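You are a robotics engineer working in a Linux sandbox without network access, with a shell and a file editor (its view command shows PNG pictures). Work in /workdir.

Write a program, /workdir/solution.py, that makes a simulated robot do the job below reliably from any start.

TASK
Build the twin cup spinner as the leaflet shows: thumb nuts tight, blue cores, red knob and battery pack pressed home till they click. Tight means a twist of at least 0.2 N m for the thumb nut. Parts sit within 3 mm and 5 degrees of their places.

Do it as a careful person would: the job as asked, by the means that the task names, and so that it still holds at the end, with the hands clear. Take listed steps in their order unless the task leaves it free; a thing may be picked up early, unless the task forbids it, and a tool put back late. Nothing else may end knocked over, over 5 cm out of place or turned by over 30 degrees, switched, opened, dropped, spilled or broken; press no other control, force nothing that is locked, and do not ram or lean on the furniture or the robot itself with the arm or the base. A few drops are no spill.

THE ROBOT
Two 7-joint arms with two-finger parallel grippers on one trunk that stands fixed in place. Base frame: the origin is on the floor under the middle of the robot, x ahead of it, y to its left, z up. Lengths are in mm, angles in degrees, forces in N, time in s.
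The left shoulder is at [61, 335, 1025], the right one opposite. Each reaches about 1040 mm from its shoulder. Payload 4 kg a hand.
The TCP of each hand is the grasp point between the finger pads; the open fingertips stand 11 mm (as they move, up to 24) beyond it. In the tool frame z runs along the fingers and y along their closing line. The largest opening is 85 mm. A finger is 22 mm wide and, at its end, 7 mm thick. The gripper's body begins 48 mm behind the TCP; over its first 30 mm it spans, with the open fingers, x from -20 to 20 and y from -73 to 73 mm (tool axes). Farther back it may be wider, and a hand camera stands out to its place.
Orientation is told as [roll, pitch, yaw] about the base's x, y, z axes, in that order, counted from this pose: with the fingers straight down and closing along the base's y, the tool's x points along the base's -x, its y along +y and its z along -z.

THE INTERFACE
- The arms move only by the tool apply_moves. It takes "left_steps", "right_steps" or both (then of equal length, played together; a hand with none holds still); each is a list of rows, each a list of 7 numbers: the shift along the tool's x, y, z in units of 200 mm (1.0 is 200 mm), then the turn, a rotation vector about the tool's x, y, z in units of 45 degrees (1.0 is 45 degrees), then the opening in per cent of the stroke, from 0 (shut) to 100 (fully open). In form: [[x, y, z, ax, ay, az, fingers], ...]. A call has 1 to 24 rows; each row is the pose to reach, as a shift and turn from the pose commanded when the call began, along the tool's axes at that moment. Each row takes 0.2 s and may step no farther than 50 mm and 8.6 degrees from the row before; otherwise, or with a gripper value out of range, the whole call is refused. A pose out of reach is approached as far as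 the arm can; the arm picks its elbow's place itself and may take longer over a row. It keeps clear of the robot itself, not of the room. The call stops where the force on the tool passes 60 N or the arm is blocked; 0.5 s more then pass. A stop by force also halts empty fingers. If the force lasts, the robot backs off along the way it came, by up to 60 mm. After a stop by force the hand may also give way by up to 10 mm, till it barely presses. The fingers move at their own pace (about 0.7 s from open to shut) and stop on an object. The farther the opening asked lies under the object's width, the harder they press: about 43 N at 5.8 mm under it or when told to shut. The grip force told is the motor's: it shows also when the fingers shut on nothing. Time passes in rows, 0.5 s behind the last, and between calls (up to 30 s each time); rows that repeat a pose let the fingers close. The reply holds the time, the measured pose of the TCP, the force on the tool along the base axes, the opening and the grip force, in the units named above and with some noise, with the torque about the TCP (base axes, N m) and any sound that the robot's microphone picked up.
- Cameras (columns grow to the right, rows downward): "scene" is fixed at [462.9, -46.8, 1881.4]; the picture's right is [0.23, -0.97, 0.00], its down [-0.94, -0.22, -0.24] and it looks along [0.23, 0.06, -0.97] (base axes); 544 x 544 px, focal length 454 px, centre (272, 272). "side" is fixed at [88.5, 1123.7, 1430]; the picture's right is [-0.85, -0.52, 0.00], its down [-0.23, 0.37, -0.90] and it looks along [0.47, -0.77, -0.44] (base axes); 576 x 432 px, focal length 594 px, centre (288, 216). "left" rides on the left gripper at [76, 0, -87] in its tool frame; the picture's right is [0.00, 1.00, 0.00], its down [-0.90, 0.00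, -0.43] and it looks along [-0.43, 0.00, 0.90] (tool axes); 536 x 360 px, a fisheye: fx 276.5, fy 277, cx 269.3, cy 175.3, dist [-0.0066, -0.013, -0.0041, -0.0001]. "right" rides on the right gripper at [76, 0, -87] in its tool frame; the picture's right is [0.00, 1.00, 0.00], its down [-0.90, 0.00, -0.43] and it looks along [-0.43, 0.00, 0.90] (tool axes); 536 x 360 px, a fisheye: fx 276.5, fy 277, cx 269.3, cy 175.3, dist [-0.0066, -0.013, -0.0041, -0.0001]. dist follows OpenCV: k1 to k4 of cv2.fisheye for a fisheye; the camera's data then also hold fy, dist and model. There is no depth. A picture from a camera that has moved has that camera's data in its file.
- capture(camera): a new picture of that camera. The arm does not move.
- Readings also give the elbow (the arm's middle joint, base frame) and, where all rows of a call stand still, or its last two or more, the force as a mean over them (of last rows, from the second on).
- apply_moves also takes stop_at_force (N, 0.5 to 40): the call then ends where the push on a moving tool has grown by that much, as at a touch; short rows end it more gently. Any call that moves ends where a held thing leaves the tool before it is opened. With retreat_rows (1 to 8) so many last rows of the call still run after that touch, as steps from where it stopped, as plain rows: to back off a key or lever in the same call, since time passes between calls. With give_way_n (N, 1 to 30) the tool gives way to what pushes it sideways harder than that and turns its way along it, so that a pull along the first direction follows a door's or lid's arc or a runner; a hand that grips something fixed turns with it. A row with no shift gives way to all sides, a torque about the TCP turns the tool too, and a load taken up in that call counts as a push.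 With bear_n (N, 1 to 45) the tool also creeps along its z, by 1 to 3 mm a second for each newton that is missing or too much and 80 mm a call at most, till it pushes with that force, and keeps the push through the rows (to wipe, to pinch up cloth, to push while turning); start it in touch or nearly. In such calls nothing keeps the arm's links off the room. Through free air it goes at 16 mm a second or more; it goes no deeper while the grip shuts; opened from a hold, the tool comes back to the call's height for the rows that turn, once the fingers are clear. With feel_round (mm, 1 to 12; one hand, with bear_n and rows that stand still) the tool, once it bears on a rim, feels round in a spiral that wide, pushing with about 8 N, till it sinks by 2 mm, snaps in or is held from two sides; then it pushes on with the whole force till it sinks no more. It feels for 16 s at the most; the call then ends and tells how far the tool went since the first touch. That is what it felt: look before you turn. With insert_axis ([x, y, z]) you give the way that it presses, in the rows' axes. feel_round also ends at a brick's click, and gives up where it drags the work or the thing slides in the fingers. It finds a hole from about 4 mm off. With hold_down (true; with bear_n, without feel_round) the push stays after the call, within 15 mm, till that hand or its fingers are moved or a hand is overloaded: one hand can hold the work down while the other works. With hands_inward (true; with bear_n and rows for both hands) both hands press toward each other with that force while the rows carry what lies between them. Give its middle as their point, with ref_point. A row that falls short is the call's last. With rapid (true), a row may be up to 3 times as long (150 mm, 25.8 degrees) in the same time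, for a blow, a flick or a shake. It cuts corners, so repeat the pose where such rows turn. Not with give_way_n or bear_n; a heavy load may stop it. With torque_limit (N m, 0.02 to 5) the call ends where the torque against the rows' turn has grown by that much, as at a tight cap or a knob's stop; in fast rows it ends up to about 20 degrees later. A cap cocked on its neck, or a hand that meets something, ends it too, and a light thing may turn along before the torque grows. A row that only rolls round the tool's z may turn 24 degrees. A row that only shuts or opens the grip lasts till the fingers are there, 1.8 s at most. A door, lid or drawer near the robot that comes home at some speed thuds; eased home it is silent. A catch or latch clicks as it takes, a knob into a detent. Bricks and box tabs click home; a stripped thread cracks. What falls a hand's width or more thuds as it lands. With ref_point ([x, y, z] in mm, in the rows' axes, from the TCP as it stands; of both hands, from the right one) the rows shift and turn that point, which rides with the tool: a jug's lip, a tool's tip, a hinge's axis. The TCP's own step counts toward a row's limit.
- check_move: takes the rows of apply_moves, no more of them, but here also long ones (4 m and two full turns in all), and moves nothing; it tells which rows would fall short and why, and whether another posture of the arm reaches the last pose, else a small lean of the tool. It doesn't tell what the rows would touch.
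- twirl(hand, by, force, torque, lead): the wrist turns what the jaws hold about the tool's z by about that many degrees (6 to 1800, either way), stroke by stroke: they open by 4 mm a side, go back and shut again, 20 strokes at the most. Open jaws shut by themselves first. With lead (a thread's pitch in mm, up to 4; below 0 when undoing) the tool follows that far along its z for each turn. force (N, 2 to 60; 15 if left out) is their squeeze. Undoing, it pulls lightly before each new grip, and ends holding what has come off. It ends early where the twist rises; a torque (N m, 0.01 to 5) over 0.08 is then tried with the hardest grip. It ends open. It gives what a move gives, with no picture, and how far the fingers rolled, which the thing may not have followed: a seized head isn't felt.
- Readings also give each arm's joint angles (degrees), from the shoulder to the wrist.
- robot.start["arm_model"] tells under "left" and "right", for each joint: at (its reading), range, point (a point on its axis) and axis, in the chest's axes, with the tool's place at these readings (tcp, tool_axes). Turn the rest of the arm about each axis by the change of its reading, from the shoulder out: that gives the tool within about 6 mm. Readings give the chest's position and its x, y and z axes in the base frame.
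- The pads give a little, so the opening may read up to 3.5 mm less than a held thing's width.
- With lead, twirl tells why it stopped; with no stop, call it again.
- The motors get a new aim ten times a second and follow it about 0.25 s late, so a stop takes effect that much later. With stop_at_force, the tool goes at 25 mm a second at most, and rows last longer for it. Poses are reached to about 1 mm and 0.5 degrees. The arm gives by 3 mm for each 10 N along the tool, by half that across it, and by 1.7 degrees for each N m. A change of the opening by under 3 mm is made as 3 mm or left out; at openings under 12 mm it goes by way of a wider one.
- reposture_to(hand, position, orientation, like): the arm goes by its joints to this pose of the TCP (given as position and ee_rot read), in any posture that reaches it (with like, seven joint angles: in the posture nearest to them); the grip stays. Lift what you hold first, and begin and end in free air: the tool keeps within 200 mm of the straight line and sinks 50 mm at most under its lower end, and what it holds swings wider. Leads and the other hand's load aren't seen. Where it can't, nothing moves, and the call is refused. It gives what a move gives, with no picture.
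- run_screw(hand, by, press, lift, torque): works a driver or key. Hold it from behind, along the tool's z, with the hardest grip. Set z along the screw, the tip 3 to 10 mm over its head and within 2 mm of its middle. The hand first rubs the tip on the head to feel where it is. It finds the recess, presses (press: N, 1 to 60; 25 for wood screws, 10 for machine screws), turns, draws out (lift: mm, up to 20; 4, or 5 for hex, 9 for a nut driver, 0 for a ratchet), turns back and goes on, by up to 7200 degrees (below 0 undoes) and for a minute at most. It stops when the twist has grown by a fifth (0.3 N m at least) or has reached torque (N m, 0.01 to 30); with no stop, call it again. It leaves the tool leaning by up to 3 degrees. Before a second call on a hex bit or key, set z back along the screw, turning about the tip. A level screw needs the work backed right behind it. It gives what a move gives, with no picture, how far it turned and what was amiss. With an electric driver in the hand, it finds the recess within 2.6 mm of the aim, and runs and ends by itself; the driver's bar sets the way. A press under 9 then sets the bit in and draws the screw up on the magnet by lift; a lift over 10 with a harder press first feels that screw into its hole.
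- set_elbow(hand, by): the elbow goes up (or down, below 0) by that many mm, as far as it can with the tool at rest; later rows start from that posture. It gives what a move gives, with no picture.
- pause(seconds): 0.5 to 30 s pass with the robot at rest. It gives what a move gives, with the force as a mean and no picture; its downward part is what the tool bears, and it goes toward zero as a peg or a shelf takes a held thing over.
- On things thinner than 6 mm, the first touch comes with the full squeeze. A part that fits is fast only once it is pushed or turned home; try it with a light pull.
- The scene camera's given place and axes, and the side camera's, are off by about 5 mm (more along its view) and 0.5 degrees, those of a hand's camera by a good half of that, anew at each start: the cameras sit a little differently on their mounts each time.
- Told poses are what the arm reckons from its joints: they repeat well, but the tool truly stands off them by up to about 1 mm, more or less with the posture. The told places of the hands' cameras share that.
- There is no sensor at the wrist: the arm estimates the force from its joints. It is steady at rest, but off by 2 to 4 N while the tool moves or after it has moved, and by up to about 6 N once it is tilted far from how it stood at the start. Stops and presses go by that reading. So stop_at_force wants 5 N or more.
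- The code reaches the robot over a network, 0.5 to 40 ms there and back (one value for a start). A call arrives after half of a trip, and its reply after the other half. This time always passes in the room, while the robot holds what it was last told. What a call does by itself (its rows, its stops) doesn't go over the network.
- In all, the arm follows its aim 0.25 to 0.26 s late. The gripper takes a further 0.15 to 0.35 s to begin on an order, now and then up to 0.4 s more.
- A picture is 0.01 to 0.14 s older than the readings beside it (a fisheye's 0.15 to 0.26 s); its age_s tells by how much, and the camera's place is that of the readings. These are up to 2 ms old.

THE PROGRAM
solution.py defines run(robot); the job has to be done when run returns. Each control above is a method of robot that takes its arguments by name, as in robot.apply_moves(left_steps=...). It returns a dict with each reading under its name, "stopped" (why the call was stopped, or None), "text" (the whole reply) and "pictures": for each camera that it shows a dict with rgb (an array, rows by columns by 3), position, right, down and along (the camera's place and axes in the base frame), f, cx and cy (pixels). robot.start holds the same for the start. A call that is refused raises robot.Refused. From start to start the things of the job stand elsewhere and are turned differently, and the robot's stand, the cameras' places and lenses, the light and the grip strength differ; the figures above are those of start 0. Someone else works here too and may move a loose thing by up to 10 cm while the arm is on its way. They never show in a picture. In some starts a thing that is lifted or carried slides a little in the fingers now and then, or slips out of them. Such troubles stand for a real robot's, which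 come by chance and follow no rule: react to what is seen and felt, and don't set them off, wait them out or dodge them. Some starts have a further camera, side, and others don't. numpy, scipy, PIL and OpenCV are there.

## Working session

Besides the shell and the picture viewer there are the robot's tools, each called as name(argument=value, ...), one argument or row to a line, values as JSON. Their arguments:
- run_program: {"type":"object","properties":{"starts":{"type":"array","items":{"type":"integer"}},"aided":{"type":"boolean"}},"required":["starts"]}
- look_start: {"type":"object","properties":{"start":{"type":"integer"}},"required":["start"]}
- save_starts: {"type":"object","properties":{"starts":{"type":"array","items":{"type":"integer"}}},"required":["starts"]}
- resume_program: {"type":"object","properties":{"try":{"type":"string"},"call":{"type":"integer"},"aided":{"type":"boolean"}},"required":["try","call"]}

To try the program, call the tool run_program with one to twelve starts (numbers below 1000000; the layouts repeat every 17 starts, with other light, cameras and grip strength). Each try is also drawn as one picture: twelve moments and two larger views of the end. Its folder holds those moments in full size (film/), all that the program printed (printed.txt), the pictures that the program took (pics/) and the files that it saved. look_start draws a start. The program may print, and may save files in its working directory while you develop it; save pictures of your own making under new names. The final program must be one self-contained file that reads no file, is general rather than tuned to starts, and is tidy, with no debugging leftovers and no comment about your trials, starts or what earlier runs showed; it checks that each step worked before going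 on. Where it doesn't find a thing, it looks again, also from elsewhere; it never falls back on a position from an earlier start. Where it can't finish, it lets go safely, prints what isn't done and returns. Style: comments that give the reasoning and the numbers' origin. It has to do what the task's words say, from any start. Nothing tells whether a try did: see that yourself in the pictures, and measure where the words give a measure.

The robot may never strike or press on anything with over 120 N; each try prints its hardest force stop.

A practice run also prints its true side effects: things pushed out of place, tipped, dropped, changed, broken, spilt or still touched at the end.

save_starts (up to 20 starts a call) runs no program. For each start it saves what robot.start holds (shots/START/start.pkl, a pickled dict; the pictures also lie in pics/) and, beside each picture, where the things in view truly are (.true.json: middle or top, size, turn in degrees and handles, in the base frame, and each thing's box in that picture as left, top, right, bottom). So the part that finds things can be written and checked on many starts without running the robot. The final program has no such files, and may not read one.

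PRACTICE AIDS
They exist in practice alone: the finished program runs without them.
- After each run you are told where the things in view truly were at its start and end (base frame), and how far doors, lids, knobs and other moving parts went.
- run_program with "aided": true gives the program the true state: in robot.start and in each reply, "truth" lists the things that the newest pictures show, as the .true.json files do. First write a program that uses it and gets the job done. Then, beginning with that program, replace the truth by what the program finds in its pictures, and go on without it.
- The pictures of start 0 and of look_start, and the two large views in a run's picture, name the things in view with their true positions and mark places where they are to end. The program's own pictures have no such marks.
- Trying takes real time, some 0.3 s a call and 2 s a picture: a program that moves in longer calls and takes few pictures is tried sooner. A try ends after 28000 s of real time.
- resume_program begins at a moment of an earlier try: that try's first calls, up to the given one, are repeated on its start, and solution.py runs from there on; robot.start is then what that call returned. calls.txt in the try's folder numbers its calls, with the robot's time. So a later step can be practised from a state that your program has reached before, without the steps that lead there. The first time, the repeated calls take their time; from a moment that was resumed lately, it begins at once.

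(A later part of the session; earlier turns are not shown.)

```bash
cd /workdir; cat src/j_fetching.py
```

```text
# ---------------------------------------------------------------- getting a part into a grip that serves

def plan_fitting(bench, seat, part, others):
    way = seat.direction(bench)
    # A part that goes on sideways hides its seat unless the camera is ahead of it; the motor's pinion hides its foot.
    camera_side = bench.base[:3, 0] if seat.kind == "motor" else way * [1, 1, 0]
    return plan_carry(part, twins(seat.kind, seat.frame(bench)), seat.arms(bench), others, bench.ceiling(),
                      -way * (seat.entry + HOVER), 30, 2 * camera_side)


def free_spots(bench, part, rest, room, toward, on_plate):
    """Places where the part can stand flat with room all round, nearest to toward first; each a list of poses."""
    boards = [body for body in bench.known if body.kind in ("tray", "plate")]
    taken = [body.skin for body in bench.others(part, *boards) if body.kind not in ("table", "wall")]
    tree = cKDTree(np.vstack(taken + [bench.clutter])[:, :2])
    front = bench.scenery[0].place[0]
    grid = np.stack(np.meshgrid(spread(front + 40, 840, 12), spread(-540, 540, 12), [0]), -1).reshape(-1, 3)
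    grid[:, 2] = ground(grid, boards)
    grid = grid[on_plate | (grid[:, 2] < TABLE_TOP + 12)]
    grid = grid[np.argsort(np.linalg.norm((grid - toward)[:, :2], axis=1))]
    models, fits = [], []
    for yaw in range(0, 360, 30):
        model = part.at(pose(axes=turn(Z * yaw) @ rest))
        model.frame = shifted(model.frame, -model.centre * [1, 1, 0] - lowest(model) * Z)
        outline = np.unique(np.rint(model.skin[:, :2] / 12), axis=0) * 12
        feet = (grid[:, None] + np.pad(outline + 6 * unit(outline), [(0, 0), (0, 1)])).reshape(-1, 3)
        good = (ground(feet, boards) == feet[:, 2]) & (feet[:, 0] > front + 15)
        good[good] = tree.query(feet[good, :2], distance_upper_bound=room)[0] > room
        models.append(model)
        fits.append(good.reshape(len(grid), -1).all(1))
    fits, offered = np.array(fits).T, []
    for place, fit_at in zip(grid[fits.any(1)], fits[fits.any(1)]):
        if all(length(place - other) > 35 for other in offered):
            offered.append(place)
            yield [shifted(model.frame, place) for model, good in zip(models, fit_at) if good]


def resting_places(bench, part, rest, room, toward, on_plate):
    """Like free_spots; but a part that would roll away goes into an empty cradle."""
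    if rest is UPRIGHT and ROUND.get(part.kind) == 0:
        others = [other for other in bench.loose if other is not part]
        for cradle in bench.scenery:
            if cradle.shape is CRADLES[part.kind] and all(cradle.gap(other.skin) > 3 for other in others):
                yield twins(part.kind, cradle.frame)
    else:
        yield from itertools.islice(free_spots(bench, part, rest, room, toward, on_plate), 25)


def plan_standing(bench, seat, part, others, enough=4):
    """A way to stand the part upright where a hand can take it anew for its seat; the best of the first few found."""
    options = []
    for goals in resting_places(bench, part, UPRIGHT, 22, seat.frame(bench)[:3, 3], True):
        first = plan_carry(part, goals, bench.arms, others, bench.ceiling(), 20 * Z)
        second = first and plan_fitting(bench, seat, part.at(first.goal), others)
        if second:
            options.append((first.cost + second.cost, first))
        if len(options) == enough:
            break
    return min(options, key=lambda option: option[0])[1] if options else None


def plan_staging(bench, seat, part):
    """A way to lay the part in the open, so turned that it can be stood upright from there; or a step toward that."""
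    others, within, beyond = bench.others(part), [], []

    def lay(start, stop):
        # A nut is so small that a slanting finger meets the table first; it falls the last few millimetres.
        goals = twins(part.kind, shifted(stop, 4.5 * Z * (part.kind == "nut")))
        return plan_carry(part.at(start), goals, bench.arms, others, bench.ceiling(), 20 * Z)

    def serves(stop):
        return plan_standing(bench, seat, part.at(stop), others, 1)

    rests = [rest for rest in LOOKS[part.kind].rests if rest[2, 2] > min(part.frame[2, 2], 0) - 0.5]
    rests = sorted(rests, key=lambda rest: angle_between(rest[2], part.frame[2, :3]))[:2]
    for room, rest in itertools.product((45, 25), rests):
        for stops in itertools.islice(resting_places(bench, part, rest, room, np.array([670, -100, 0]), False), 5):
            # The hand has to come from the side of the part's top, which is easiest if that faces the robot.
            for stop in sorted(stops, key=lambda stop: stop[0, 2])[:5]:
                first = lay(part.frame, stop)
                if first and serves(stop):
                    return first
                (within if first else beyond).append(first or stop)
    for stop in itertools.islice(filter(serves, beyond), 4):
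        for first in sorted(within, key=lambda plan: plan.cost):
            if lay(first.goal, stop):
                return first
    return None


def plan_tipping(bench, bar):
    """A bar on its edge can't be pinched by its sides. Let go at a slant of over 30 degrees, it falls flat."""
    for goals in itertools.islice(free_spots(bench, bar, turn(-43 * Y), 25, bar.place, False), 10):
        goals = [twin for goal in goals for twin in twins(bar.kind, shifted(goal, 5 * Z))]
        plan = plan_carry(bar, goals, bench.arms, bench.others(bar), bench.ceiling(), 20 * Z)
        if plan:
            return plan
    return None


def plan_clearing(bench, part, can_do):
    """A neighbour that keeps the hand from doing something with the part, and a plan to set it aside."""
    for other in sorted(bench.loose, key=lambda body: body.gap(part.skin, 90)):
        if other is not part and other.gap(part.skin, 90) < 90 and can_do(bench.others(part, other)):
            for goals in resting_places(bench, other, UPRIGHT, 65, other.place, False):
                goals = [goal for goal in goals if other.at(goal).gap(part.skin, 90) >= 90]
                plan = goals and plan_carry(other, goals, bench.arms, bench.others(other), bench.ceiling(), 20 * Z)
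                if plan:
                    return other, plan
    return None


def next_carry(bench, seat):
    """The next part to take, the plan for it, and whether that ends in the seat."""
    parts = [part for part in bench.loose if part.kind == seat.kind]
    direct = [(part, plan_fitting(bench, seat, part, bench.others(part)), True) for part in parts]
    if any(plan for _, plan, _ in direct):
        return min((option for option in direct if option[1]), key=lambda option: option[1].cost)

    def can_lift(part, others):
        return plan_carry(part, [shifted(part.frame, 5 * Z)], bench.arms, others, bench.ceiling())

    free = [part for part in parts if can_lift(part, bench.others(part))]
    for part in free:
        if part.kind == "bar" and abs(part.frame[2, 2]) < 0.5:
            plan = plan_tipping(bench, part)
        else:
            plan = plan_standing(bench, seat, part, bench.others(part)) or plan_staging(bench, seat, part)
        if plan:
            return part, plan, False
    for part in parts:
        clearing = (plan_clearing(bench, part, lambda others: plan_fitting(bench, seat, part, others))
                    or plan_clearing(bench, part, lambda others: can_lift(part, others)))
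        if clearing:
            return *clearing, False
    raise Trouble(f"no grip on the {seat.kind} serves" if parts else f"no {seat.kind} is to be seen")


def fetch(bench, seat):
    """Takes up a part for the seat in a grip that serves to fit it."""
    for _ in range(8):
        part, plan, final = next_carry(bench, seat)
        if bench.take(part, plan, bench.review):
            bench.lift(plan.arm)
            if final:
                return plan
            bench.set_down(plan.arm, plan.goal, plan.release_opening)
    raise Trouble(f"the {seat.kind} could not be taken")
```

```bash
cd /workdir; cat src/k_fitting.py; cat src/z_run.py
```

```text
# ---------------------------------------------------------------- fitting one part

def sight(bench, arm, seat):
    """Looks at the held part and its seat, and tells how far it has yet to go."""
    view = arm.look()
    bench.sight_work(view, seat.plays(bench))
    bench.sight_load(arm, view)
    if seat.engages(bench, arm.load):
        # One picture leaves a part's distance in doubt, but an engaged part can only be on the seat's line.
        measure(bench, seat, arm.load, [view])
        arm.note_load(arm.load.frame)
    return seat.left_to_go(bench, arm.load)


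def measure(bench, seat, part, views):
    """Fits a part that should be in line with its seat to the views, and tells how far short of it the part is.

    From above, a part's height shows in little more than its size. So it is taken to be as far in as was thought,
    unless a fit that is free to go 6 mm either way is clearly better.
    """
    along, others, options = np.abs(seat.way), bench.others(part), []
    for span, par in ((0, 0.45), (6, 0.55)):
        trial = part.at(seat.in_line(bench, part, seat.left_to_go(bench, part)))
        spans, pairs = span * along + seat.slack, [(view, trial) for view in views]
        sigma = [*(0.5 - 0.3 * along + 0.7 * spans), 0.5, 0.5, 0.7]
        freedom = Freedom(sigma, [trial], [pose(trial.centre, bench.base[:3, :3])])
        search(pairs, freedom, [*spans, 0, 0, 0], others)
        fit(pairs, [freedom], others)
        options.append((evidence(trial, views, others, par), trial))
    part.frame = max(options, key=lambda option: option[0])[1].frame
    if not any(shows(view, part, others) for view in views):
        raise Trouble(f"the {seat.kind} is not seen in its place")
    return seat.left_to_go(bench, part)


def look_down(bench, arm, seat):
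    """A view of the seat from over it, with the fingers out of the way."""
    arm.opening = WIDEST
    arm.move(bench.raised(arm, arm.frame), pace=25, rest=2)
    view = arm.look()
    bench.sight_work(view, seat.plays(bench))
    return view


def line_up(bench, arm, seat):
    """Brings the load to just before its seat, by what the hand's camera shows of both.

    Each step goes the way that the part will, so that the joints' friction lags alike and drops out.
    """
    for back in (HOVER, HOVER / 2):
        arm.move(seat.tool(bench, arm, seat.entry + back), pace=BRISK, rest=1)
        sight(bench, arm, seat)
    arm.move(seat.tool(bench, arm, seat.entry + 3), pace=3)


def slide_home(bench, arm, seat):
    """Feeds the load along its way till it is home or held up; slowly where it engages and where it lands."""
    # The rows reach far enough past the seat for the touch to end them; sideways the arm gives 1 mm a newton.
    backs, end = [seat.left_to_go(bench, arm.load)], seat.short - (5 if seat.way[2] else 16)
    while backs[-1] > end:
        slow = backs[-1] > seat.entry - 3 or backs[-1] < seat.short + 6
        backs.append(backs[-1] - (1.5 if slow else 5))
    start = arm.frame if seat.engages(bench, arm.load) else seat.tool(bench, arm, backs[0])
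    arm.feel([shifted(start, (backs[0] - back) * seat.direction(bench)) for back in backs[1:]], 8)
    # A touch at the seat's very depth counts for more than a slip of a few millimetres that one picture suggests.
    felt, seen = seat.left_to_go(bench, arm.load), sight(bench, arm, seat)
    return felt if abs(felt - seat.short) < 1.3 and seat.is_near(bench, arm.load, felt + 4, 3, 3) else seen


def feel_for_seat(bench, arm, seat):
    """Rubs the load round on the rim that holds it up, till it drops in."""
    axis = arm.frame[:3, :3].T @ seat.direction(bench)
    play({arm: [arm.frame]}, bear_n=9, feel_round=3, insert_axis=axis.tolist())
    return sight(bench, arm, seat)


def withdraw(bench, arm, seat):
    """Draws the load straight back from its seat."""
    back = seat.entry + HOVER + 3 - seat.left_to_go(bench, arm.load)
    arm.feel(arm.way(shifted(arm.frame, -max(back, 1) * seat.direction(bench)), pace=5), 12)


def insert(bench, arm, seat):
    """Gets the load as far into its seat as it slides; if feeling round won't do, it is drawn back to start anew."""
    for _ in range(3):
        if not seat.engages(bench, arm.load):
            line_up(bench, arm, seat)
        left = slide_home(bench, arm, seat)
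        if left > seat.short + 2.3:
            left = feel_for_seat(bench, arm, seat)
            # The rubbing may have swung the part in the fingers; then it has to be lined up again.
            if left > seat.short + 1 and seat.is_near(bench, arm.load, seat.entry + 5, 6, 7):
                left = slide_home(bench, arm, seat)
        if left < seat.short + 2.3:
            return
        withdraw(bench, arm, seat)
    raise Trouble(f"the {seat.kind} is held up {left:.1f} mm short")


def take_in_place(bench, seat):
    """Takes hold of a seat's part where it sits."""
    def locate(part, views):
        bench.sight_work(views[-1], seat.plays(bench))
        measure(bench, seat, part, views[-1:])

    for _ in range(2):
        plan = plan_carry(seat.part, [seat.part.frame], seat.arms(bench), bench.others(seat.part), bench.ceiling())
        if plan and bench.take(seat.part, plan, locate):
            return plan
    raise Trouble(f"the fingers can't get at the {seat.kind}")


def press_home(bench, seat, hands, **how):
    """Pushes harder by steps till the catch clicks, and eases off again. Push fits take 30 N at the most."""
    for force in (22, 33, 42):
        play({hand: [hand.frame] * 8 for hand in hands}, bear_n=force, **how)
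        seat.clicked |= any(hand.heard_click for hand in hands)
        if seat.clicked:
            break
    for _ in range(2):
        if not play({hand: [hand.frame] * 8 for hand in hands}, bear_n=3, **how):
            break
    if not seat.clicked:
        raise Trouble(f"the {seat.kind} did not click")


def press_core(bench, seat):
    """A core goes on sideways, which would push the base away; so the right hand pushes back at the arbor's far end.

    Its open fingers stand astride the gear's hub and bear on the disc, which also puts the gear against its collar.
    """
    gear_seat, left, right = seat.host.riders[0], bench.left, bench.right

    def astride():
        # The tips lead by 5 degrees, so that they touch first, near the axis; they start 3 mm off the disc.
        axes = tool_axes(bearing(bench.base[:3, 0]), 5 * bench.base[:3, 1])
        return backed(pose(carry(gear_seat.part.frame, 24 * X) - 4 * Z, axes), tip_reach(right.opening))

    right.opening, right.heard_click = 34, False
    bench.travel(right, backed(astride(), STANDOFF))
    right.move(backed(astride(), STANDOFF), pace=BRISK, rest=1)
    view = right.look()
    bench.sight_work(view, seat.plays(bench))
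    measure(bench, gear_seat, gear_seat.part, [view])
    bench.close_in(right, astride())
    middle = carry(inverse(right.frame), (left.place + right.place) / 2)
    press_home(bench, seat, bench.arms, hands_inward=True, ref_point=middle.tolist())
    right.opening = 44
    right.move(right.frame @ pose(7 * X), pace=3)
    right.move(backed(right.frame, STANDOFF), pace=10)
    bench.rise(right)
    # Arbor, gear and core are one piece now. It is left in the middle of its end play, for all three parts' sake.
    way = seat.direction(bench)
    for _ in range(2):
        sight(bench, left, seat)
        off = (carry(seat.host.frame(bench), seat.place) - left.load.place) @ way
        if abs(off) > 0.7:
            left.move(shifted(left.frame, np.clip(off, -2, 2) * way), pace=1)
        seat.host.part.frame = shifted(seat.host.part.frame, -seat.left_to_go(bench, left.load) * way)
        gear_seat.part.frame = gear_seat.in_line(bench, gear_seat.part)
        if abs(off) < 1.5:
            break


def fit_part(bench, seat):
    """Fits a part from the table, or finishes with one that was left partway in."""
    if seat.part:
        plan = take_in_place(bench, seat)
        bench.loose.append(seat.part)
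        seat.detach(bench)
    else:
        plan, seat.clicked = fetch(bench, seat), False
        bench.travel(plan.arm, shifted(plan.goal, -(seat.entry + HOVER) * seat.direction(bench)) @ plan.grip)
    arm, part = plan.arm, plan.arm.load
    arm.heard_click = False
    insert(bench, arm, seat)
    if seat.kind == "core":
        press_core(bench, seat)
    elif seat.clicks:
        press_home(bench, seat, [arm], insert_axis=(arm.frame[:3, :3].T @ seat.direction(bench)).tolist())
    seat.attach(bench, part)
    bench.let_go(arm, plan.release_opening)
    if seat.kind != "gear":
        # Its weight or its catch should have taken the part the rest of the way.
        part.frame = seat.in_line(bench, part, 0 if seat.clicks else seat.short)
    measure(bench, seat, part, [look_down(bench, arm, seat)])
    # A nut has yet to be turned down and a gear to be pushed up, and a click tells more than a picture does.
    if not seat.is_home(bench, {"nut": seat.short, "gear": 1.5}.get(seat.kind, 1.5 * seat.clicks)):
        raise Trouble(f"the {seat.kind} does not sit in its place")
    seat.done = seat.kind != "nut"


# ---------------------------------------------------------------- the thumb nuts

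PITCH = 1.0  # A nut is seen to sink by this for each turn.
STROKE = 280.0  # The wrist rolls 175 degrees to each side; its last 35 are left unused.
# 0.2 N m are asked for. The wrist's estimate strays by about 0.1, so twice that is aimed at, which is still under half
# of what would turn the base. But a weak grip slips over the nut's corners at 0.3, so a proof has to ask for less.
FIRM_TWIST, PROVING_TWIST = 0.4, 0.25


def roll(arm, angle, step, sink=0.0, **options):
    """Works the fingers, sinks, and rolls about the tool's axis. Tells whether the twist ended the roll."""
    rolls = [arm.frame @ pose(sink * Z, yaw=np.sign(angle) * part) for part in spread(0, abs(angle), step)]
    stopped = play({arm: [arm.frame] + rolls}, **options)
    if stopped and "torque" not in stopped:
        raise Trouble(f"the turning of a nut was stopped: {stopped}")
    return bool(stopped)


def spin_down(arm, width, strokes):
    """Runs a nut down its stud in long, quick strokes. The grip is light, so the pads slip if the nut is seated."""
    for _ in range(strokes):
        # The hand first sinks by a little more than the nut will, which keeps the nut on the start of its thread.
        arm.opening = width - 3
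        roll(arm, STROKE, 23.5, 1.5)
        arm.opening = width + 9
        roll(arm, -STROKE, 23.5, PITCH * STROKE / 360 - 1.5)


def wring(arm, width, rest):
    """Turns a nut home in slow strokes with the hardest grip; it should be seated after rest degrees.

    The strokes go on till the twist is firm, or so far past the seat that the pads must have slipped and given all
    that they can. The nut counts as tight if two fresh grips then both meet the proving twist within a quarter turn.
    """
    start = arm.frame

    def stroke(angle, twist):
        arm.grip(0)
        felt = roll(arm, angle, 8, torque_limit=twist)
        arm.opening = width + 9
        roll(arm, -max(length(turn_vector(inverse(start) @ arm.frame)), 1), 23.5)
        arm.move(start)
        return felt

    for count in range(1, 5):
        seated = stroke(168, FIRM_TWIST) or 168 * count > rest + 100
        if seated and stroke(88, PROVING_TWIST) and stroke(88, PROVING_TWIST):
            return True
    return False


def tighten(bench, seat):
    """Turns the nut down till the wrist feels the twist, and looks whether it then sits on the bar."""
    nut = seat.part
    (centre, _, width, past, _), = PINCHES["nut"]

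    def upright(arm):
        place = carry(nut.frame, centre) + Z * (tip_reach(width) - past)
        return pose(place, tool_axes(bearing(place - arm.shoulder) + STROKE / 2))

    arm = min(bench.arms, key=lambda arm: arm.effort(upright(arm) @ pose(yaw=STROKE / 2), 5))
    for _ in range(3):
        arm.opening = width + 14
        bench.travel(arm, backed(upright(arm), STANDOFF))
        arm.move(backed(upright(arm), STANDOFF / 2), pace=BRISK, rest=1)
        view = arm.look()
        bench.sight_work(view)
        rest = measure(bench, seat, nut, [view]) / PITCH * 360
        bench.close_in(arm, upright(arm))
        # The last of the way is left to slow strokes, since quick ones would jerk the base once the nut is seated.
        strokes = max(int((rest - 150) / STROKE), 0)
        spin_down(arm, width, strokes)
        nut.frame = shifted(nut.frame, -Z * PITCH * strokes * STROKE / 360)
        tight = wring(arm, width, rest - strokes * STROKE)
        bench.let_go(arm, width + 14)
        nut.frame = seat.frame(bench)
        if measure(bench, seat, nut, [look_down(bench, arm, seat)]) < 1.6 and tight:
            seat.done = True
            return
    raise Trouble("a nut won't come tight")


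# ---------------------------------------------------------------- the whole job

# Each new look at the table is from other places than the last, in case something was hidden.
SURVEY_OFFSETS = ((0, 0, 0), (-25, 30, 15), (10, -30, 30), (-45, 0, 5))
MOST_SETBACKS = 7  # in a row, without another part fitted


def inspect(bench, seat, views):
    """Checks a fitted part against the views; only a place that is in plain sight can be found amiss or empty.

    A part that was home has the benefit of the doubt till a second survey, from other places, agrees.
    """
    part, was = seat.part, seat.part.frame
    near = facing(views, part, bench.known)
    in_sight, gone = len(edge_hits(part, near, bench.known)) > 60, False
    try:
        measure(bench, seat, part, near)
        # From this far, a half hidden part's height is good to 3 mm only.
        amiss = in_sight and support(part, near, bench.known) > 0.6 and not seat.is_near(bench, part, 5, 4, 6)
    except Trouble:
        amiss = gone = in_sight and not any(rider.part for rider in seat.riders)
    seat.in_doubt = amiss and seat.done and not seat.in_doubt
    if seat.in_doubt or not amiss:
        part.frame = was
    elif gone:
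        seat.detach(bench)
    else:
        seat.done = False


def look_into(bench, seat, views):
    """A part that slipped from the fingers over its seat may have dropped right in."""
    options = []
    for back in spread(0, seat.entry, 8):
        part = Body(seat.kind, SHAPES[seat.kind], shifted(seat.frame(bench), -back * seat.direction(bench)))
        near = facing(views, part, bench.known)
        with contextlib.suppress(Trouble):
            measure(bench, seat, part, near)
            if colour_share(near[0], part, bench.known) > 0.6:
                options.append((support(part, near, bench.known), part))
    proof, part = max(options, key=lambda option: option[0], default=(0, None))
    if proof > 0.55:
        seat.attach(bench, part)


def take_stock(bench, seats, offsets, anyhow):
    """Looks the table over: what sits in its seat, and where the other parts lie. Looks again in case of doubt."""
    for offset in itertools.islice(offsets, 3):
        views = bench.survey(offset)
        for seat in seats:
            if seat.part:
                inspect(bench, seat, views)
        empty = [seat for seat in seats if not seat.part]
        if empty and anyhow and sum(part.kind == empty[0].kind for part in bench.loose) < sum(
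                seat.kind == empty[0].kind for seat in empty):
            look_into(bench, empty[0], views)
        if not bench.find_loose([seat.kind for seat in empty if not seat.part], views, anyhow):
            anyhow = True
        elif not any(seat.in_doubt for seat in seats):
            return


def build(bench, seats):
    """Fits what is still to be fitted, in the leaflet's order."""
    # Once parts are on the base, it is moved only if it has strayed far; that is by the nuts, which may turn.
    if base_astray(bench) > (3 if any(seat.part for seat in seats) else 1):
        for seat in seats:
            seat.done &= seat.kind != "nut"
        bring_base(bench)
    for seat in (seat for seat in seats if seat.is_open):
        seat.tries = seat.tries + 1 if seat.part else 0
        if not (seat.kind == "nut" and seat.part and seat.is_home(bench, seat.short)):
            fit_part(bench, seat)
        if not seat.done:
            tighten(bench, seat)


def unload(bench, arm, seat):
    """Gets rid of a held part: it is left in its seat if it is on its way in, and else put back by touch."""
    part = arm.load
    if seat and part.kind == seat.kind and seat.engages(bench, part):
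        seat.clicked |= arm.heard_click
        seat.attach(bench, part)
    else:
        if seat and part.kind == seat.kind and seat.is_near(bench, part, seat.entry + 5, 15, 30):
            withdraw(bench, arm, seat)
        bench.travel(arm, arm.taken_at)
        arm.feel(arm.way(shifted(arm.taken_at, -3 * Z), pace=5), 6)
    bench.let_go(arm, min(arm.width + 9, WIDEST))


def free_hands(bench, seats):
    """After a setback, gets both hands empty and back to their perches without disturbing more."""
    seat = next((seat for seat in seats if not seat.part), None)
    reply = bench.robot.pause(seconds=1)
    for arm in bench.arms:
        arm.read(reply)
        if arm.load and arm.width < arm.taken_width - 4:
            bench.loose = [part for part in bench.loose if part is not arm.load]
            arm.load = None
    for arm in sorted(bench.arms, key=lambda arm: arm.load is not None):
        with contextlib.suppress(Trouble):
            if arm.load:
                unload(bench, arm, seat)
            elif bench.raised(arm, arm.frame)[2, 3] > arm.place[2] + 2:
                arm.grip(max(arm.opening, min(arm.width + 9, WIDEST)) if arm.opening < arm.width else arm.opening)
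                arm.feel(arm.way(backed(arm.frame, STANDOFF), pace=5), 15)
            bench.rise(arm)
    for arm in bench.arms:
        with contextlib.suppress(Trouble):
            bench.park(arm)
    bench.take_posture()


def run(robot):
    bench, seats = Bench(robot), leaflet()
    offsets, setbacks, most_done, finished = itertools.cycle(SURVEY_OFFSETS), 0, 0, False
    bench.take_posture()
    while not finished and setbacks < MOST_SETBACKS:
        try:
            take_stock(bench, seats, offsets, setbacks > 0)
            finished = not any(seat.is_open for seat in seats)
            if not finished:
                build(bench, seats)
        except (Trouble, robot.Refused, ValueError) as trouble:
            print("Setback:", trouble)
            with contextlib.suppress(robot.Refused):
                free_hands(bench, seats)
        done = sum(seat.done for seat in seats)
        setbacks, most_done = 1 if done > most_done else setbacks + 1, max(done, most_done)
    for arm in bench.arms:
        with contextlib.suppress(Trouble, robot.Refused):
            bench.park(arm)
    undone = [seat.kind for seat in seats if not seat.done]
    if finished and not undone:
        print("The spinner is built.")
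    else:
        print("Not done:", ", ".join(undone) or "the last look at the spinner")
```

```bash
cd /workdir; cat src/i_seats.py; cat src/c_vision.py; sed -n 1,151p src/b_shapes.py | grep -n -i -A8 "nut\|knob"
```

```text
# ---------------------------------------------------------------- where the parts go

HOVER = 16.0  # A part is first lined up this far before it engages.
MOST_TRIES = 3


class Seat:
    """A part's place, on the base or on a host part, and the way in to it.

    The part engages entry mm before its place, and slides freely till it is short mm from it.
    """

    def __init__(self, kind, place, entry, way=-Z, host=None, short=0.0):
        self.kind, self.place, self.entry, self.way, self.host, self.short = kind, place, entry, way, host, short
        self.clicks = kind in ("core", "battery", "knob")
        self.slack = {"pan": 3 * (X + Y), "arbor": 3 * X}.get(kind, 0)  # how far it may lie off the seat's line
        self.part, self.riders, self.tries = None, [], 0
        self.done = self.clicked = self.in_doubt = False
        if host:
            host.riders.append(self)

    @property
    def is_open(self):
        """Whether it is still to be worked on. A part that sits in it and can't be set right is left at last."""
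        return not self.done and not (self.part and self.tries >= MOST_TRIES)

    def attach(self, bench, part):
        """Counts the part to the work, although it may not be home or fast yet."""
        bench.loose = [other for other in bench.loose if other is not part]
        bench.work.append(part)
        self.part, self.done = part, False

    def detach(self, bench):
        bench.work.remove(self.part)
        self.part, self.done = None, False

    def arms(self, bench):
        """The arms that may fit the part. The right hand is needed at the far end of a core's arbor."""
        return [bench.left] if self.kind == "core" else bench.arms

    def frame(self, bench):
        if self.host:
            return nearest_twin(self.host.kind, self.host.part.frame, bench.base) @ pose(self.place)
        return bench.base @ pose(self.place)

    def direction(self, bench):
        return self.frame(bench)[:3, :3] @ self.way

    def plays(self, bench):
        """How the host can move with what rides on it: an arbor has 2 mm of end play, the motor under 1 mm."""
        if not self.host:
            return []
        parts = [seat.part for seat in [self.host, *self.host.riders] if seat.part]
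        sigma = [2, 0.4, 0.2, 0, 0.2, 0.4] if self.host.kind == "arbor" else [0.5, 0.5, 0.3, 0, 0, 1]
        return [Freedom(sigma, parts, [pose(parts[0].place, bench.base[:3, :3])] * len(parts))]

    def in_line(self, bench, part, back=0.0):
        """The part's pose when it is in line with this seat and back mm short of it."""
        return shifted(nearest_twin(self.kind, self.frame(bench), part.frame), -back * self.direction(bench))

    def tool(self, bench, arm, back=0.0):
        return self.in_line(bench, arm.load, back) @ inverse(arm.load_pose)

    def left_to_go(self, bench, part):
        return (self.frame(bench)[:3, 3] - part.place) @ self.direction(bench)

    def is_near(self, bench, part, most_left, most_aside, most_turn):
        left = self.left_to_go(bench, part)
        off = inverse(self.in_line(bench, part, left)) @ part.frame
        return -6 < left < most_left and length(off[:3, 3]) < most_aside and length(turn_vector(off)) < most_turn

    def engages(self, bench, part):
        """Whether the part is already on its way in, where it can only go on or back."""
        return self.is_near(bench, part, self.entry - 2, 6, 10)

    def is_home(self, bench, but_for=0.0):
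        """The task allows 3 mm and 5 degrees; the rest of that is left for the camera's error."""
        return self.is_near(bench, self.part, 2 + but_for, 2.7, 4)


def leaflet():
    """The seats in the leaflet's order; of two alike the far one comes first, while the way to it is free."""
    sides = (1, -1)
    arbors = [Seat("arbor", (ARBOR_X, side * ARBOR_Y, ARBOR_Z), 20) for side in sides]
    motor = Seat("motor", (MOTOR_X, 0, 0), 17)
    return [
        *(Seat("pan", (PAN_X, side * ARBOR_Y, 0), 2.8) for side in sides),
        *(Seat("block", (x, 0, 0), STUD_TOP) for x in BLOCK_X),
        *arbors,
        *(Seat("bar", (x, 0, BLOCK_TOP), STUD_TOP - BLOCK_TOP) for x in BLOCK_X),
        *(Seat("nut", (x, side * STUD_Y, BAR_TOP), STUD_TOP - BAR_TOP, short=6.2) for x in BLOCK_X for side in sides),
        *(Seat("gear", (85.6, 0, 0), 25.5, -X, arbor) for arbor in arbors),
        *(Seat("core", (-72, 0, 0), 41, X, arbor, short=1) for arbor in arbors),
        Seat("battery", (*BATTERY_XY, 0), SOCKET_TOP, short=5),
        motor,
        Seat("knob", (0, 0, MOTOR_TOP + 2.2), 9.2, host=motor, short=1.2),
        Seat("guard", (GUARD_X, 0, 0), 16),
    ]


# ---------------------------------------------------------------- pictures and edge fitting

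# Colour classes by the logarithms of red over green and blue over green, and by brightness. Each camera's cast is
# taken out first, so that the table top reads TABLE_TINT. The limits run midway between the parts' measured hues.
TABLE_TINT = np.array([0.09, -0.16])
COLOURS = {
    "blue": lambda r, b, light: (r < -0.15) & (b > 0.22),
    "teal": lambda r, b, light: (r < -0.22) & (b < 0.12),
    "purple": lambda r, b, light: (b > 0.24) & (r > -0.12) & (b > r + 0.02),
    "pink": lambda r, b, light: (r > 0.16) & (b > 0.3 * r - 0.1) & (b < 0.8 * r) & (b > 0),
    "red": lambda r, b, light: (r > 0.42) & (b < 0.08 * r) & (b > -0.55 * r),
    "orange": lambda r, b, light: (r > 0.42) & (b < -0.7 * r) & (b > -1.9 * r) & (light > 70),
    "gold": lambda r, b, light: ((r > -0.07) & (b < -0.22 - 1.65 * r) & (light > 30)
                                 | (light > 215) & (b < -4 * r - 0.1)),
    "black": lambda r, b, light: (light < 88) & (np.abs(r) < 0.17) & (np.abs(b) < 0.17),
    "white": lambda r, b, light: (light > 105) & (np.abs(r) < 0.12) & (np.abs(b - r * 0.3) < 0.105) | (light > 246),
    "grey": lambda r, b, light: (np.abs(r) < 0.12) & (np.abs(b - r * 0.3) < 0.105),
    "wood": lambda r, b, light: (r > 0.17) & (r < 0.45) & (b < -0.22) & (b > -0.22 - 1.65 * r),
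    "table": lambda r, b, light: (light > 70) & (np.abs(r - 0.08) < 0.08) & (np.abs(b + 0.17) < 0.07),
}


# A hand camera's nominal pose in the tool's axes, from the robot's description. Views are reckoned from the tool's
# reading: the place told with a picture is off it by up to 1 mm in the base frame, which no mount could account for.
CAMERA = pose([76.3, 0, -86.7], turn(-25.5 * Y) @ turn(90 * Z))


class View:
    """One picture of a hand's camera, the camera's pose and lens, and the hand, which blocks part of it."""

    def __init__(self, picture, mount, hand, cast):
        self.told = hand.frame @ CAMERA
        self.frame = self.told @ mount
        self.hand, self.cast = hand, cast
        self.focal = np.array([picture["f"], picture["fy"]])
        self.middle = np.array([picture["cx"], picture["cy"]]) - 0.5
        self.bend = picture["dist"]
        self.rgb = cv2.GaussianBlur(np.asarray(picture["rgb"], np.float32), (0, 0), 0.5)
        self.size = np.array(self.rgb.shape[1::-1])
        red, green, blue = np.moveaxis(self.rgb, 2, 0)
        # Shadows change brightness and hardly hue, so hue counts for more in an edge's strength.
        self.channels = np.stack([(red + green + blue) / 3, red - green, (red + green) / 2 - blue], -1)

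    @property
    def place(self):
        return self.frame[:3, 3]

    def hues(self):
        smooth = cv2.GaussianBlur(self.rgb, (0, 0), 0.7) + 6
        return np.log(smooth[..., ::2] / smooth[..., 1:2])

    def coloured(self, *names):
        red, blue = np.moveaxis(self.hues() - self.cast, 2, 0)
        return np.any([COLOURS[name](red, blue, self.channels[..., 0]) for name in names], axis=0)

    def table_hues(self):
        """The hues at an even grid over the table. Its top lies midway between the white plate and the wood."""
        grid = np.stack(np.meshgrid(spread(520, 940, 8), spread(-540, 540, 8), [TABLE_TOP]), -1).reshape(-1, 3)
        pixels = self.project(grid)
        column, row = np.rint(pixels[self.inside(pixels) & (unit(grid - self.place)[:, 2] < -0.5)]).astype(int).T
        hues = self.hues()[row, column][self.channels[row, column, 0] > 90]
        return hues[np.abs(hues - np.median(hues, axis=0)).max(1) < 0.3] if len(hues) else hues

    def _bent(self, angle):
        return 1 + sum(k * angle ** (2 * n + 2) for n, k in enumerate(self.bend))

    def project(self, points):
        local = (np.asarray(points, float) - self.place) @ self.frame[:3, :3]
        radius = np.maximum(np.hypot(local[..., 0], local[..., 1]), 1e-9)
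        angle = np.minimum(np.arctan2(radius, local[..., 2]), 1.5)
        return self.middle + self.focal * local[..., :2] * (angle * self._bent(angle) / radius)[..., None]

    def rays(self, pixels):
        flat = (np.asarray(pixels, float) - self.middle) / self.focal
        angle = radius = np.maximum(np.linalg.norm(flat, axis=-1, keepdims=True), 1e-9)
        for _ in range(6):
            angle = radius / self._bent(angle)
        flat = flat * np.tan(np.minimum(angle, 1.5)) / radius
        return unit(np.concatenate([flat, np.ones_like(flat[..., :1])], -1)) @ self.frame[:3, :3].T

    def on_level(self, pixels, height):
        rays = self.rays(pixels)
        return self.place + rays * (height - self.place[2]) / np.minimum(rays[..., 2:], -0.05)

    def inside(self, pixels, border=5):
        # The fisheye's picture ends in a black ring, about 1.03 focal lengths from its middle.
        return (((pixels > border) & (pixels < self.size - border)).all(-1)
                & (np.linalg.norm((pixels - self.middle) / self.focal, axis=-1) < 1.0))

    def read(self, image, pixels):
        pixels = np.asarray(pixels, np.float32)
        return cv2.remap(image, pixels[..., 0], pixels[..., 1], cv2.INTER_LINEAR, borderMode=cv2.BORDER_REPLICATE)

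    def slope(self, points, normals):
        """Pixels along each normal for each mm that its point moves."""
        here = self.project(points)
        return np.stack([((self.project(points + 0.05 * e) - here) * normals).sum(1) / 0.05 for e in (X, Y, Z)], 1)

    def covered(self, points, bodies, grow=0.3):
        hidden = np.zeros(len(points), bool)
        rays = unit(points - self.place)
        for body in bodies:
            toward = body.centre - self.place
            near = np.linalg.norm(np.cross(rays, toward), axis=1) < body.radius + 2
            if near.any():
                back = inverse(body.frame)
                hidden[near] |= body.shape.hides(carry(back, self.place), carry(back, points[near]), grow)
        return hidden


class Outline:
    """The edge samples of a body that a view shows, with the strength of the picture's edges across each."""

    PITCH = 0.5

    def __init__(self, view, body, others, reach):
        self.view, self.body = view, body
        eye = carry(inverse(body.frame), view.place)
        edges = body.shape.edges
        sharp, curved = edges[edges[:, 6] == 0], edges[edges[:, 6] > 0]
        points, tangents = [sharp[:, :3]], [sharp[:, 3:6]]
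        toward = eye - curved[:, :3]
        toward -= curved[:, 3:6] * (toward * curved[:, 3:6]).sum(1, keepdims=True)
        lean = np.minimum(curved[:, 6:7] / np.maximum(np.linalg.norm(toward, axis=1, keepdims=True), 1e-6), 1)
        for side in (-1, 1):
            out = side * unit(np.cross(curved[:, 3:6], toward)) * np.sqrt(1 - lean ** 2) + unit(toward) * lean
            keep = (lean[:, 0] < 0.5) & (~curved[:, 7:].any(1) | ((out * curved[:, 7:]).sum(1) > 0.69))
            points.append((curved[:, :3] + out * curved[:, 6:7])[keep])
            tangents.append(curved[keep, 3:6])
        points, tangents = np.vstack(points), np.vstack(tangents)
        keep = ~body.shape.hides(eye, points, -0.25)
        world = carry(body.frame, points)
        pixels = view.project(world)
        along = view.project(carry(body.frame, points + tangents * 0.2)) - pixels
        keep &= view.inside(pixels) & (np.abs((unit(points - eye) * tangents).sum(1)) < 0.97)
        blockers = [b for b in others if b is not body]
        keep[keep] = ~view.covered(world[keep] + unit(view.place - world[keep]) * 2.5, blockers)
        if body.kind != "fingers":
            keep[keep] = ~view.covered(world[keep], [view.hand], 1.0)
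        keep[keep] = ~self._crowded(body.shape, eye, points[keep], tangents[keep], view.focal[0])
        self.points, self.pixels, along = points[keep], pixels[keep], unit(along[keep])
        self.normals = along[:, ::-1] * [1, -1]
        self.offsets = np.arange(-reach - 1, reach + 1.01, self.PITCH)
        self.strength = np.zeros((len(self.points), len(self.offsets)))
        if len(self.points):
            steps = np.arange(-reach - 1.5, reach + 1.51, self.PITCH)[None, :, None] * self.normals[:, None]
            profile = sum(view.read(view.channels, self.pixels[:, None] + steps + k * along[:, None])
                          for k in (-1, 0, 1)) / 3
            light = 25 + profile[..., 0].mean(1, keepdims=True)
            if body.shape.tint is not None:
                profile = profile @ body.shape.tint[:, None]
            self.strength = np.linalg.norm(profile[:, 2:] - profile[:, :-2], axis=2) / light

    @staticmethod
    def _crowded(shape, eye, points, tangents, focal):
        """Creases within 4 pixels of the body's border: the border's stronger edge would be taken for them."""
        rays = unit(points - eye)
        across = unit(np.cross(tangents, rays)) * np.linalg.norm(points - eye, axis=1, keepdims=True) / focal
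        tests = np.vstack([points + 25 * rays + k * across for k in (-0.5, 0.5, -4, 4)])
        within = shape.hides(eye, tests, 0.0).reshape(4, -1)
        return within[:2].all(0) & (~within[2:].all(0) | (shape.tint is not None))

    def world(self):
        return carry(self.body.frame, self.points)

    def rate(self, frame):
        """Pixels across each edge for a shift (mm) and turn (degrees) of the body in that frame's axes."""
        world = self.world()
        slope = self.view.slope(world, self.normals)
        spin = np.cross(world - frame[:3, 3], slope) * np.pi / 180
        return np.hstack([slope @ frame[:3, :3], spin @ frame[:3, :3]])

    def match(self, reach):
        """Picks each sample's nearest strong edge: its offset in pixels and a weight from 0 to 1."""
        s = self.strength
        peak = np.zeros_like(s, bool)
        peak[:, 1:-1] = (s[:, 1:-1] >= s[:, :-2]) & (s[:, 1:-1] > s[:, 2:])
        worth = peak * s / (s + 0.15) * np.exp(-0.5 * (self.offsets / (0.8 * reach)) ** 2)
        rows, best = np.arange(len(s)), np.clip(worth.argmax(1), 1, s.shape[1] - 2)
        before, top, after = s[rows, best - 1], s[rows, best], s[rows, best + 1]
        fine = np.clip(0.5 * (before - after) / np.minimum(before - 2 * top + after, -1e-9), -1, 1)
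        return self.offsets[best] + fine * self.PITCH, peak[rows, best] * top ** 2 / (top ** 2 + 0.04 ** 2)

    def hits(self):
        """For each sample, from 0 to 1, how well it lies on an edge of the picture."""
        offset, weight = self.match(1.5)
        return weight * np.exp(-0.5 * offset ** 2)


def twisted(frame, about, twist):
    """The frame after a shift and turn that are given in the axes of the frame about."""
    return about @ pose(twist[:3], turn(twist[3:])) @ inverse(about) @ frame


class Freedom:
    """Lets bodies or views move together: each in the axes of a frame, by about sigma (3 x mm, 3 x degrees)."""

    def __init__(self, sigma, things, frames):
        self.sigma = np.maximum(np.array(sigma, float), 1e-4)
        self.members = list(zip(things, [np.array(frame) for frame in frames]))
        self.total = np.zeros(6)

    def apply(self, twist):
        self.total = self.total + twist
        for thing, frame in self.members:
            thing.frame = twisted(thing.frame, frame, twist)

    def rate(self, outline):
        out = np.zeros((len(outline.points), 6))
        for thing, frame in self.members:
            if thing is outline.body or thing is outline.view:
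                out += outline.rate(frame) * (1 if thing is outline.body else -1)
        return out


def search(pairs, freedom, spans, others):
    """Tries a grid of twists, spans wide to each side, and applies the one that meets most edges."""
    outlines = [o for o in (Outline(view, body, others, 22) for view, body in pairs) if len(o.points)]
    if not outlines:
        return
    rate = np.vstack([freedom.rate(o) for o in outlines])
    strength = np.vstack([o.strength for o in outlines])
    strength = cv2.GaussianBlur(np.float32(strength / (strength + 0.12)), (7, 1), 1.2)
    strength[:, [0, -1]] = np.median(strength)
    # The grid's steps move the outline by about 1.3 pixels each.
    speed = np.sqrt((rate ** 2).mean(0))
    steps = [np.linspace(-s, s, 2 * min(int(s * v / 0.9) + (s > 0), 14) + 1) for s, v in zip(spans, speed)]
    grid = np.stack(np.meshgrid(*steps), -1).reshape(-1, 6)
    stride = 1 + len(grid) * len(rate) // 2000000
    rate, strength = rate[::stride], strength[::stride]
    cell = np.clip(np.rint(grid @ rate.T / Outline.PITCH).astype(int) + strength.shape[1] // 2, 0,
                   strength.shape[1] - 1)
    score = strength[np.arange(len(rate)), cell].mean(1)
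    score -= 0.004 * ((grid / np.maximum(spans, 1e-6)) ** 2).sum(1)
    freedom.apply(grid[score.argmax()])


def fit(pairs, freedoms, others, reaches=(3, 2, 1.5)):
    """Moves the freedoms till the bodies' edges lie on those of the pictures (robust Gauss-Newton)."""
    prior = np.concatenate([f.sigma for f in freedoms]) ** -2.0
    for reach in reaches:
        outlines = [o for o in (Outline(view, body, others, reach) for view, body in pairs) if len(o.points)]
        if not outlines:
            return
        rate = np.vstack([np.hstack([f.rate(o) for f in freedoms]) for o in outlines])
        offset, weight = np.hstack([o.match(reach) for o in outlines])
        total, step = np.concatenate([f.total for f in freedoms]), np.zeros(len(prior))
        for scale in (0.6, 0.45, 0.3, 0.3, 0.3):
            # Neighbouring samples err together, so each counts as if it were good to a pixel only.
            share = weight / (1 + ((offset - rate @ step) / (scale * reach)) ** 2) ** 2
            normal = rate.T @ (rate * share[:, None]) + np.diag(prior)
            step = np.linalg.solve(normal, rate.T @ (share * offset) - prior * total)
        for n, freedom in enumerate(freedoms):
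            freedom.apply(step[6 * n:6 * n + 6])
21:        plate=6, base=4, pan=2, block=4, arbor=3, bar=4, nut=1.7, gear=2.2, core=2.5, battery=2, motor=2.2,
22:        knob=1.7, guard=4, tray=8).items()}
23-    s["plate"].box([-158.9, -98.9, -PLATE_THICKNESS], [158.9, 98.9, 0], False)
24-    corners = np.array([[1, 1, 0], [-1, 1, 0], [-1, -1, 0], [1, -1, 0]]) * [158.9, 98.9, 0]
25-    for a, b in zip(corners, np.roll(corners, 1, axis=0)):
26-        s["plate"].line(a, b)
27-    s["base"].fence([MOTOR_X, 0, 0], (21.65, 21.65), 3.85, SOCKET_TOP)
28-    s["base"].fence([*BATTERY_XY, 0], (16.6, 24.6), 3.0, SOCKET_TOP)
29-    # A pan's thin rim shows two edges a millimetre apart, so it is fitted by the border of its magenta.
30-    s["pan"].tint = np.array([0, 1.5, -1])
--
65:    s["nut"].rod(2, [0, 0, 0], 4, 6.5, rims=(0,))
66:    s["nut"].rod(2, [0, 0, 4], 9.9, 12.8)
67-    s["gear"].rod(0, [0, 0, 0], 9.9, 31.4)
68-    s["gear"].rod(0, [9.9, 0, 0], 14.1, 12.95)
69-    for end in (0, 1):
70:        s["nut"].ring(2, [0, 0, 13.9 * end], 3.0)
71-        s["gear"].ring(0, [24 * end, 0, 0], 8.05)
72-    s["core"].rod(0, [-54.3, 0, 0], 52.2, 27.95)
73-    for x, radius in ((0, 26), (-59.9, 23.4)):
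74-        s["core"].rod(0, [x, 0, 0], 6 if x else -3, radius, False)
75-        s["core"].ring(0, [x, 0, 0], radius)
76-    s["core"].ring(0, [0, 0, 0], 9.7)
77-    s["battery"].box([-15.9, -23.8, 0], [15.9, 23.8, 39.6], rounding=1.5)
78-    for x in (-15.9, 15.9):
--
84:    s["knob"].rod(2, [0, 0, 0], 8, 12.7, rims=(0,))
85:    s["knob"].rod(2, [0, 0, 8], 7.3, 11.9, rims=(1,))
86:    s["knob"].ring(2, [0, 0, 0], 3.0)
87-    s["tray"].box([-165, -130, -TRAY_THICKNESS], [165, 130, 0])
88-    return s
89-
90-
91-def blocks(*corners):
92-    """A shape of plain boxes, each given by two opposite corners."""
93-    shape = Shape()
94-    for low, high in corners:
--
107:ROUND = {"arbor": 0, "gear": 0, "core": 0, "nut": 2, "knob": 2, "stud": 2}  # the axis that each is round about
108-TWOFOLD = ("pan", "block", "bar", "battery", "guard", "tray")  # the same after half a turn about z
109-WIDEST = 85.1
110-
111-
112-def tip_reach(opening):
113-    """How far the fingertips stand beyond the TCP: they swing on 57.5 mm links, and stand at 11 mm when open."""
114-    return np.sqrt(57.5 ** 2 - (opening / 2 - 5.7) ** 2) - 33.0
115-
```

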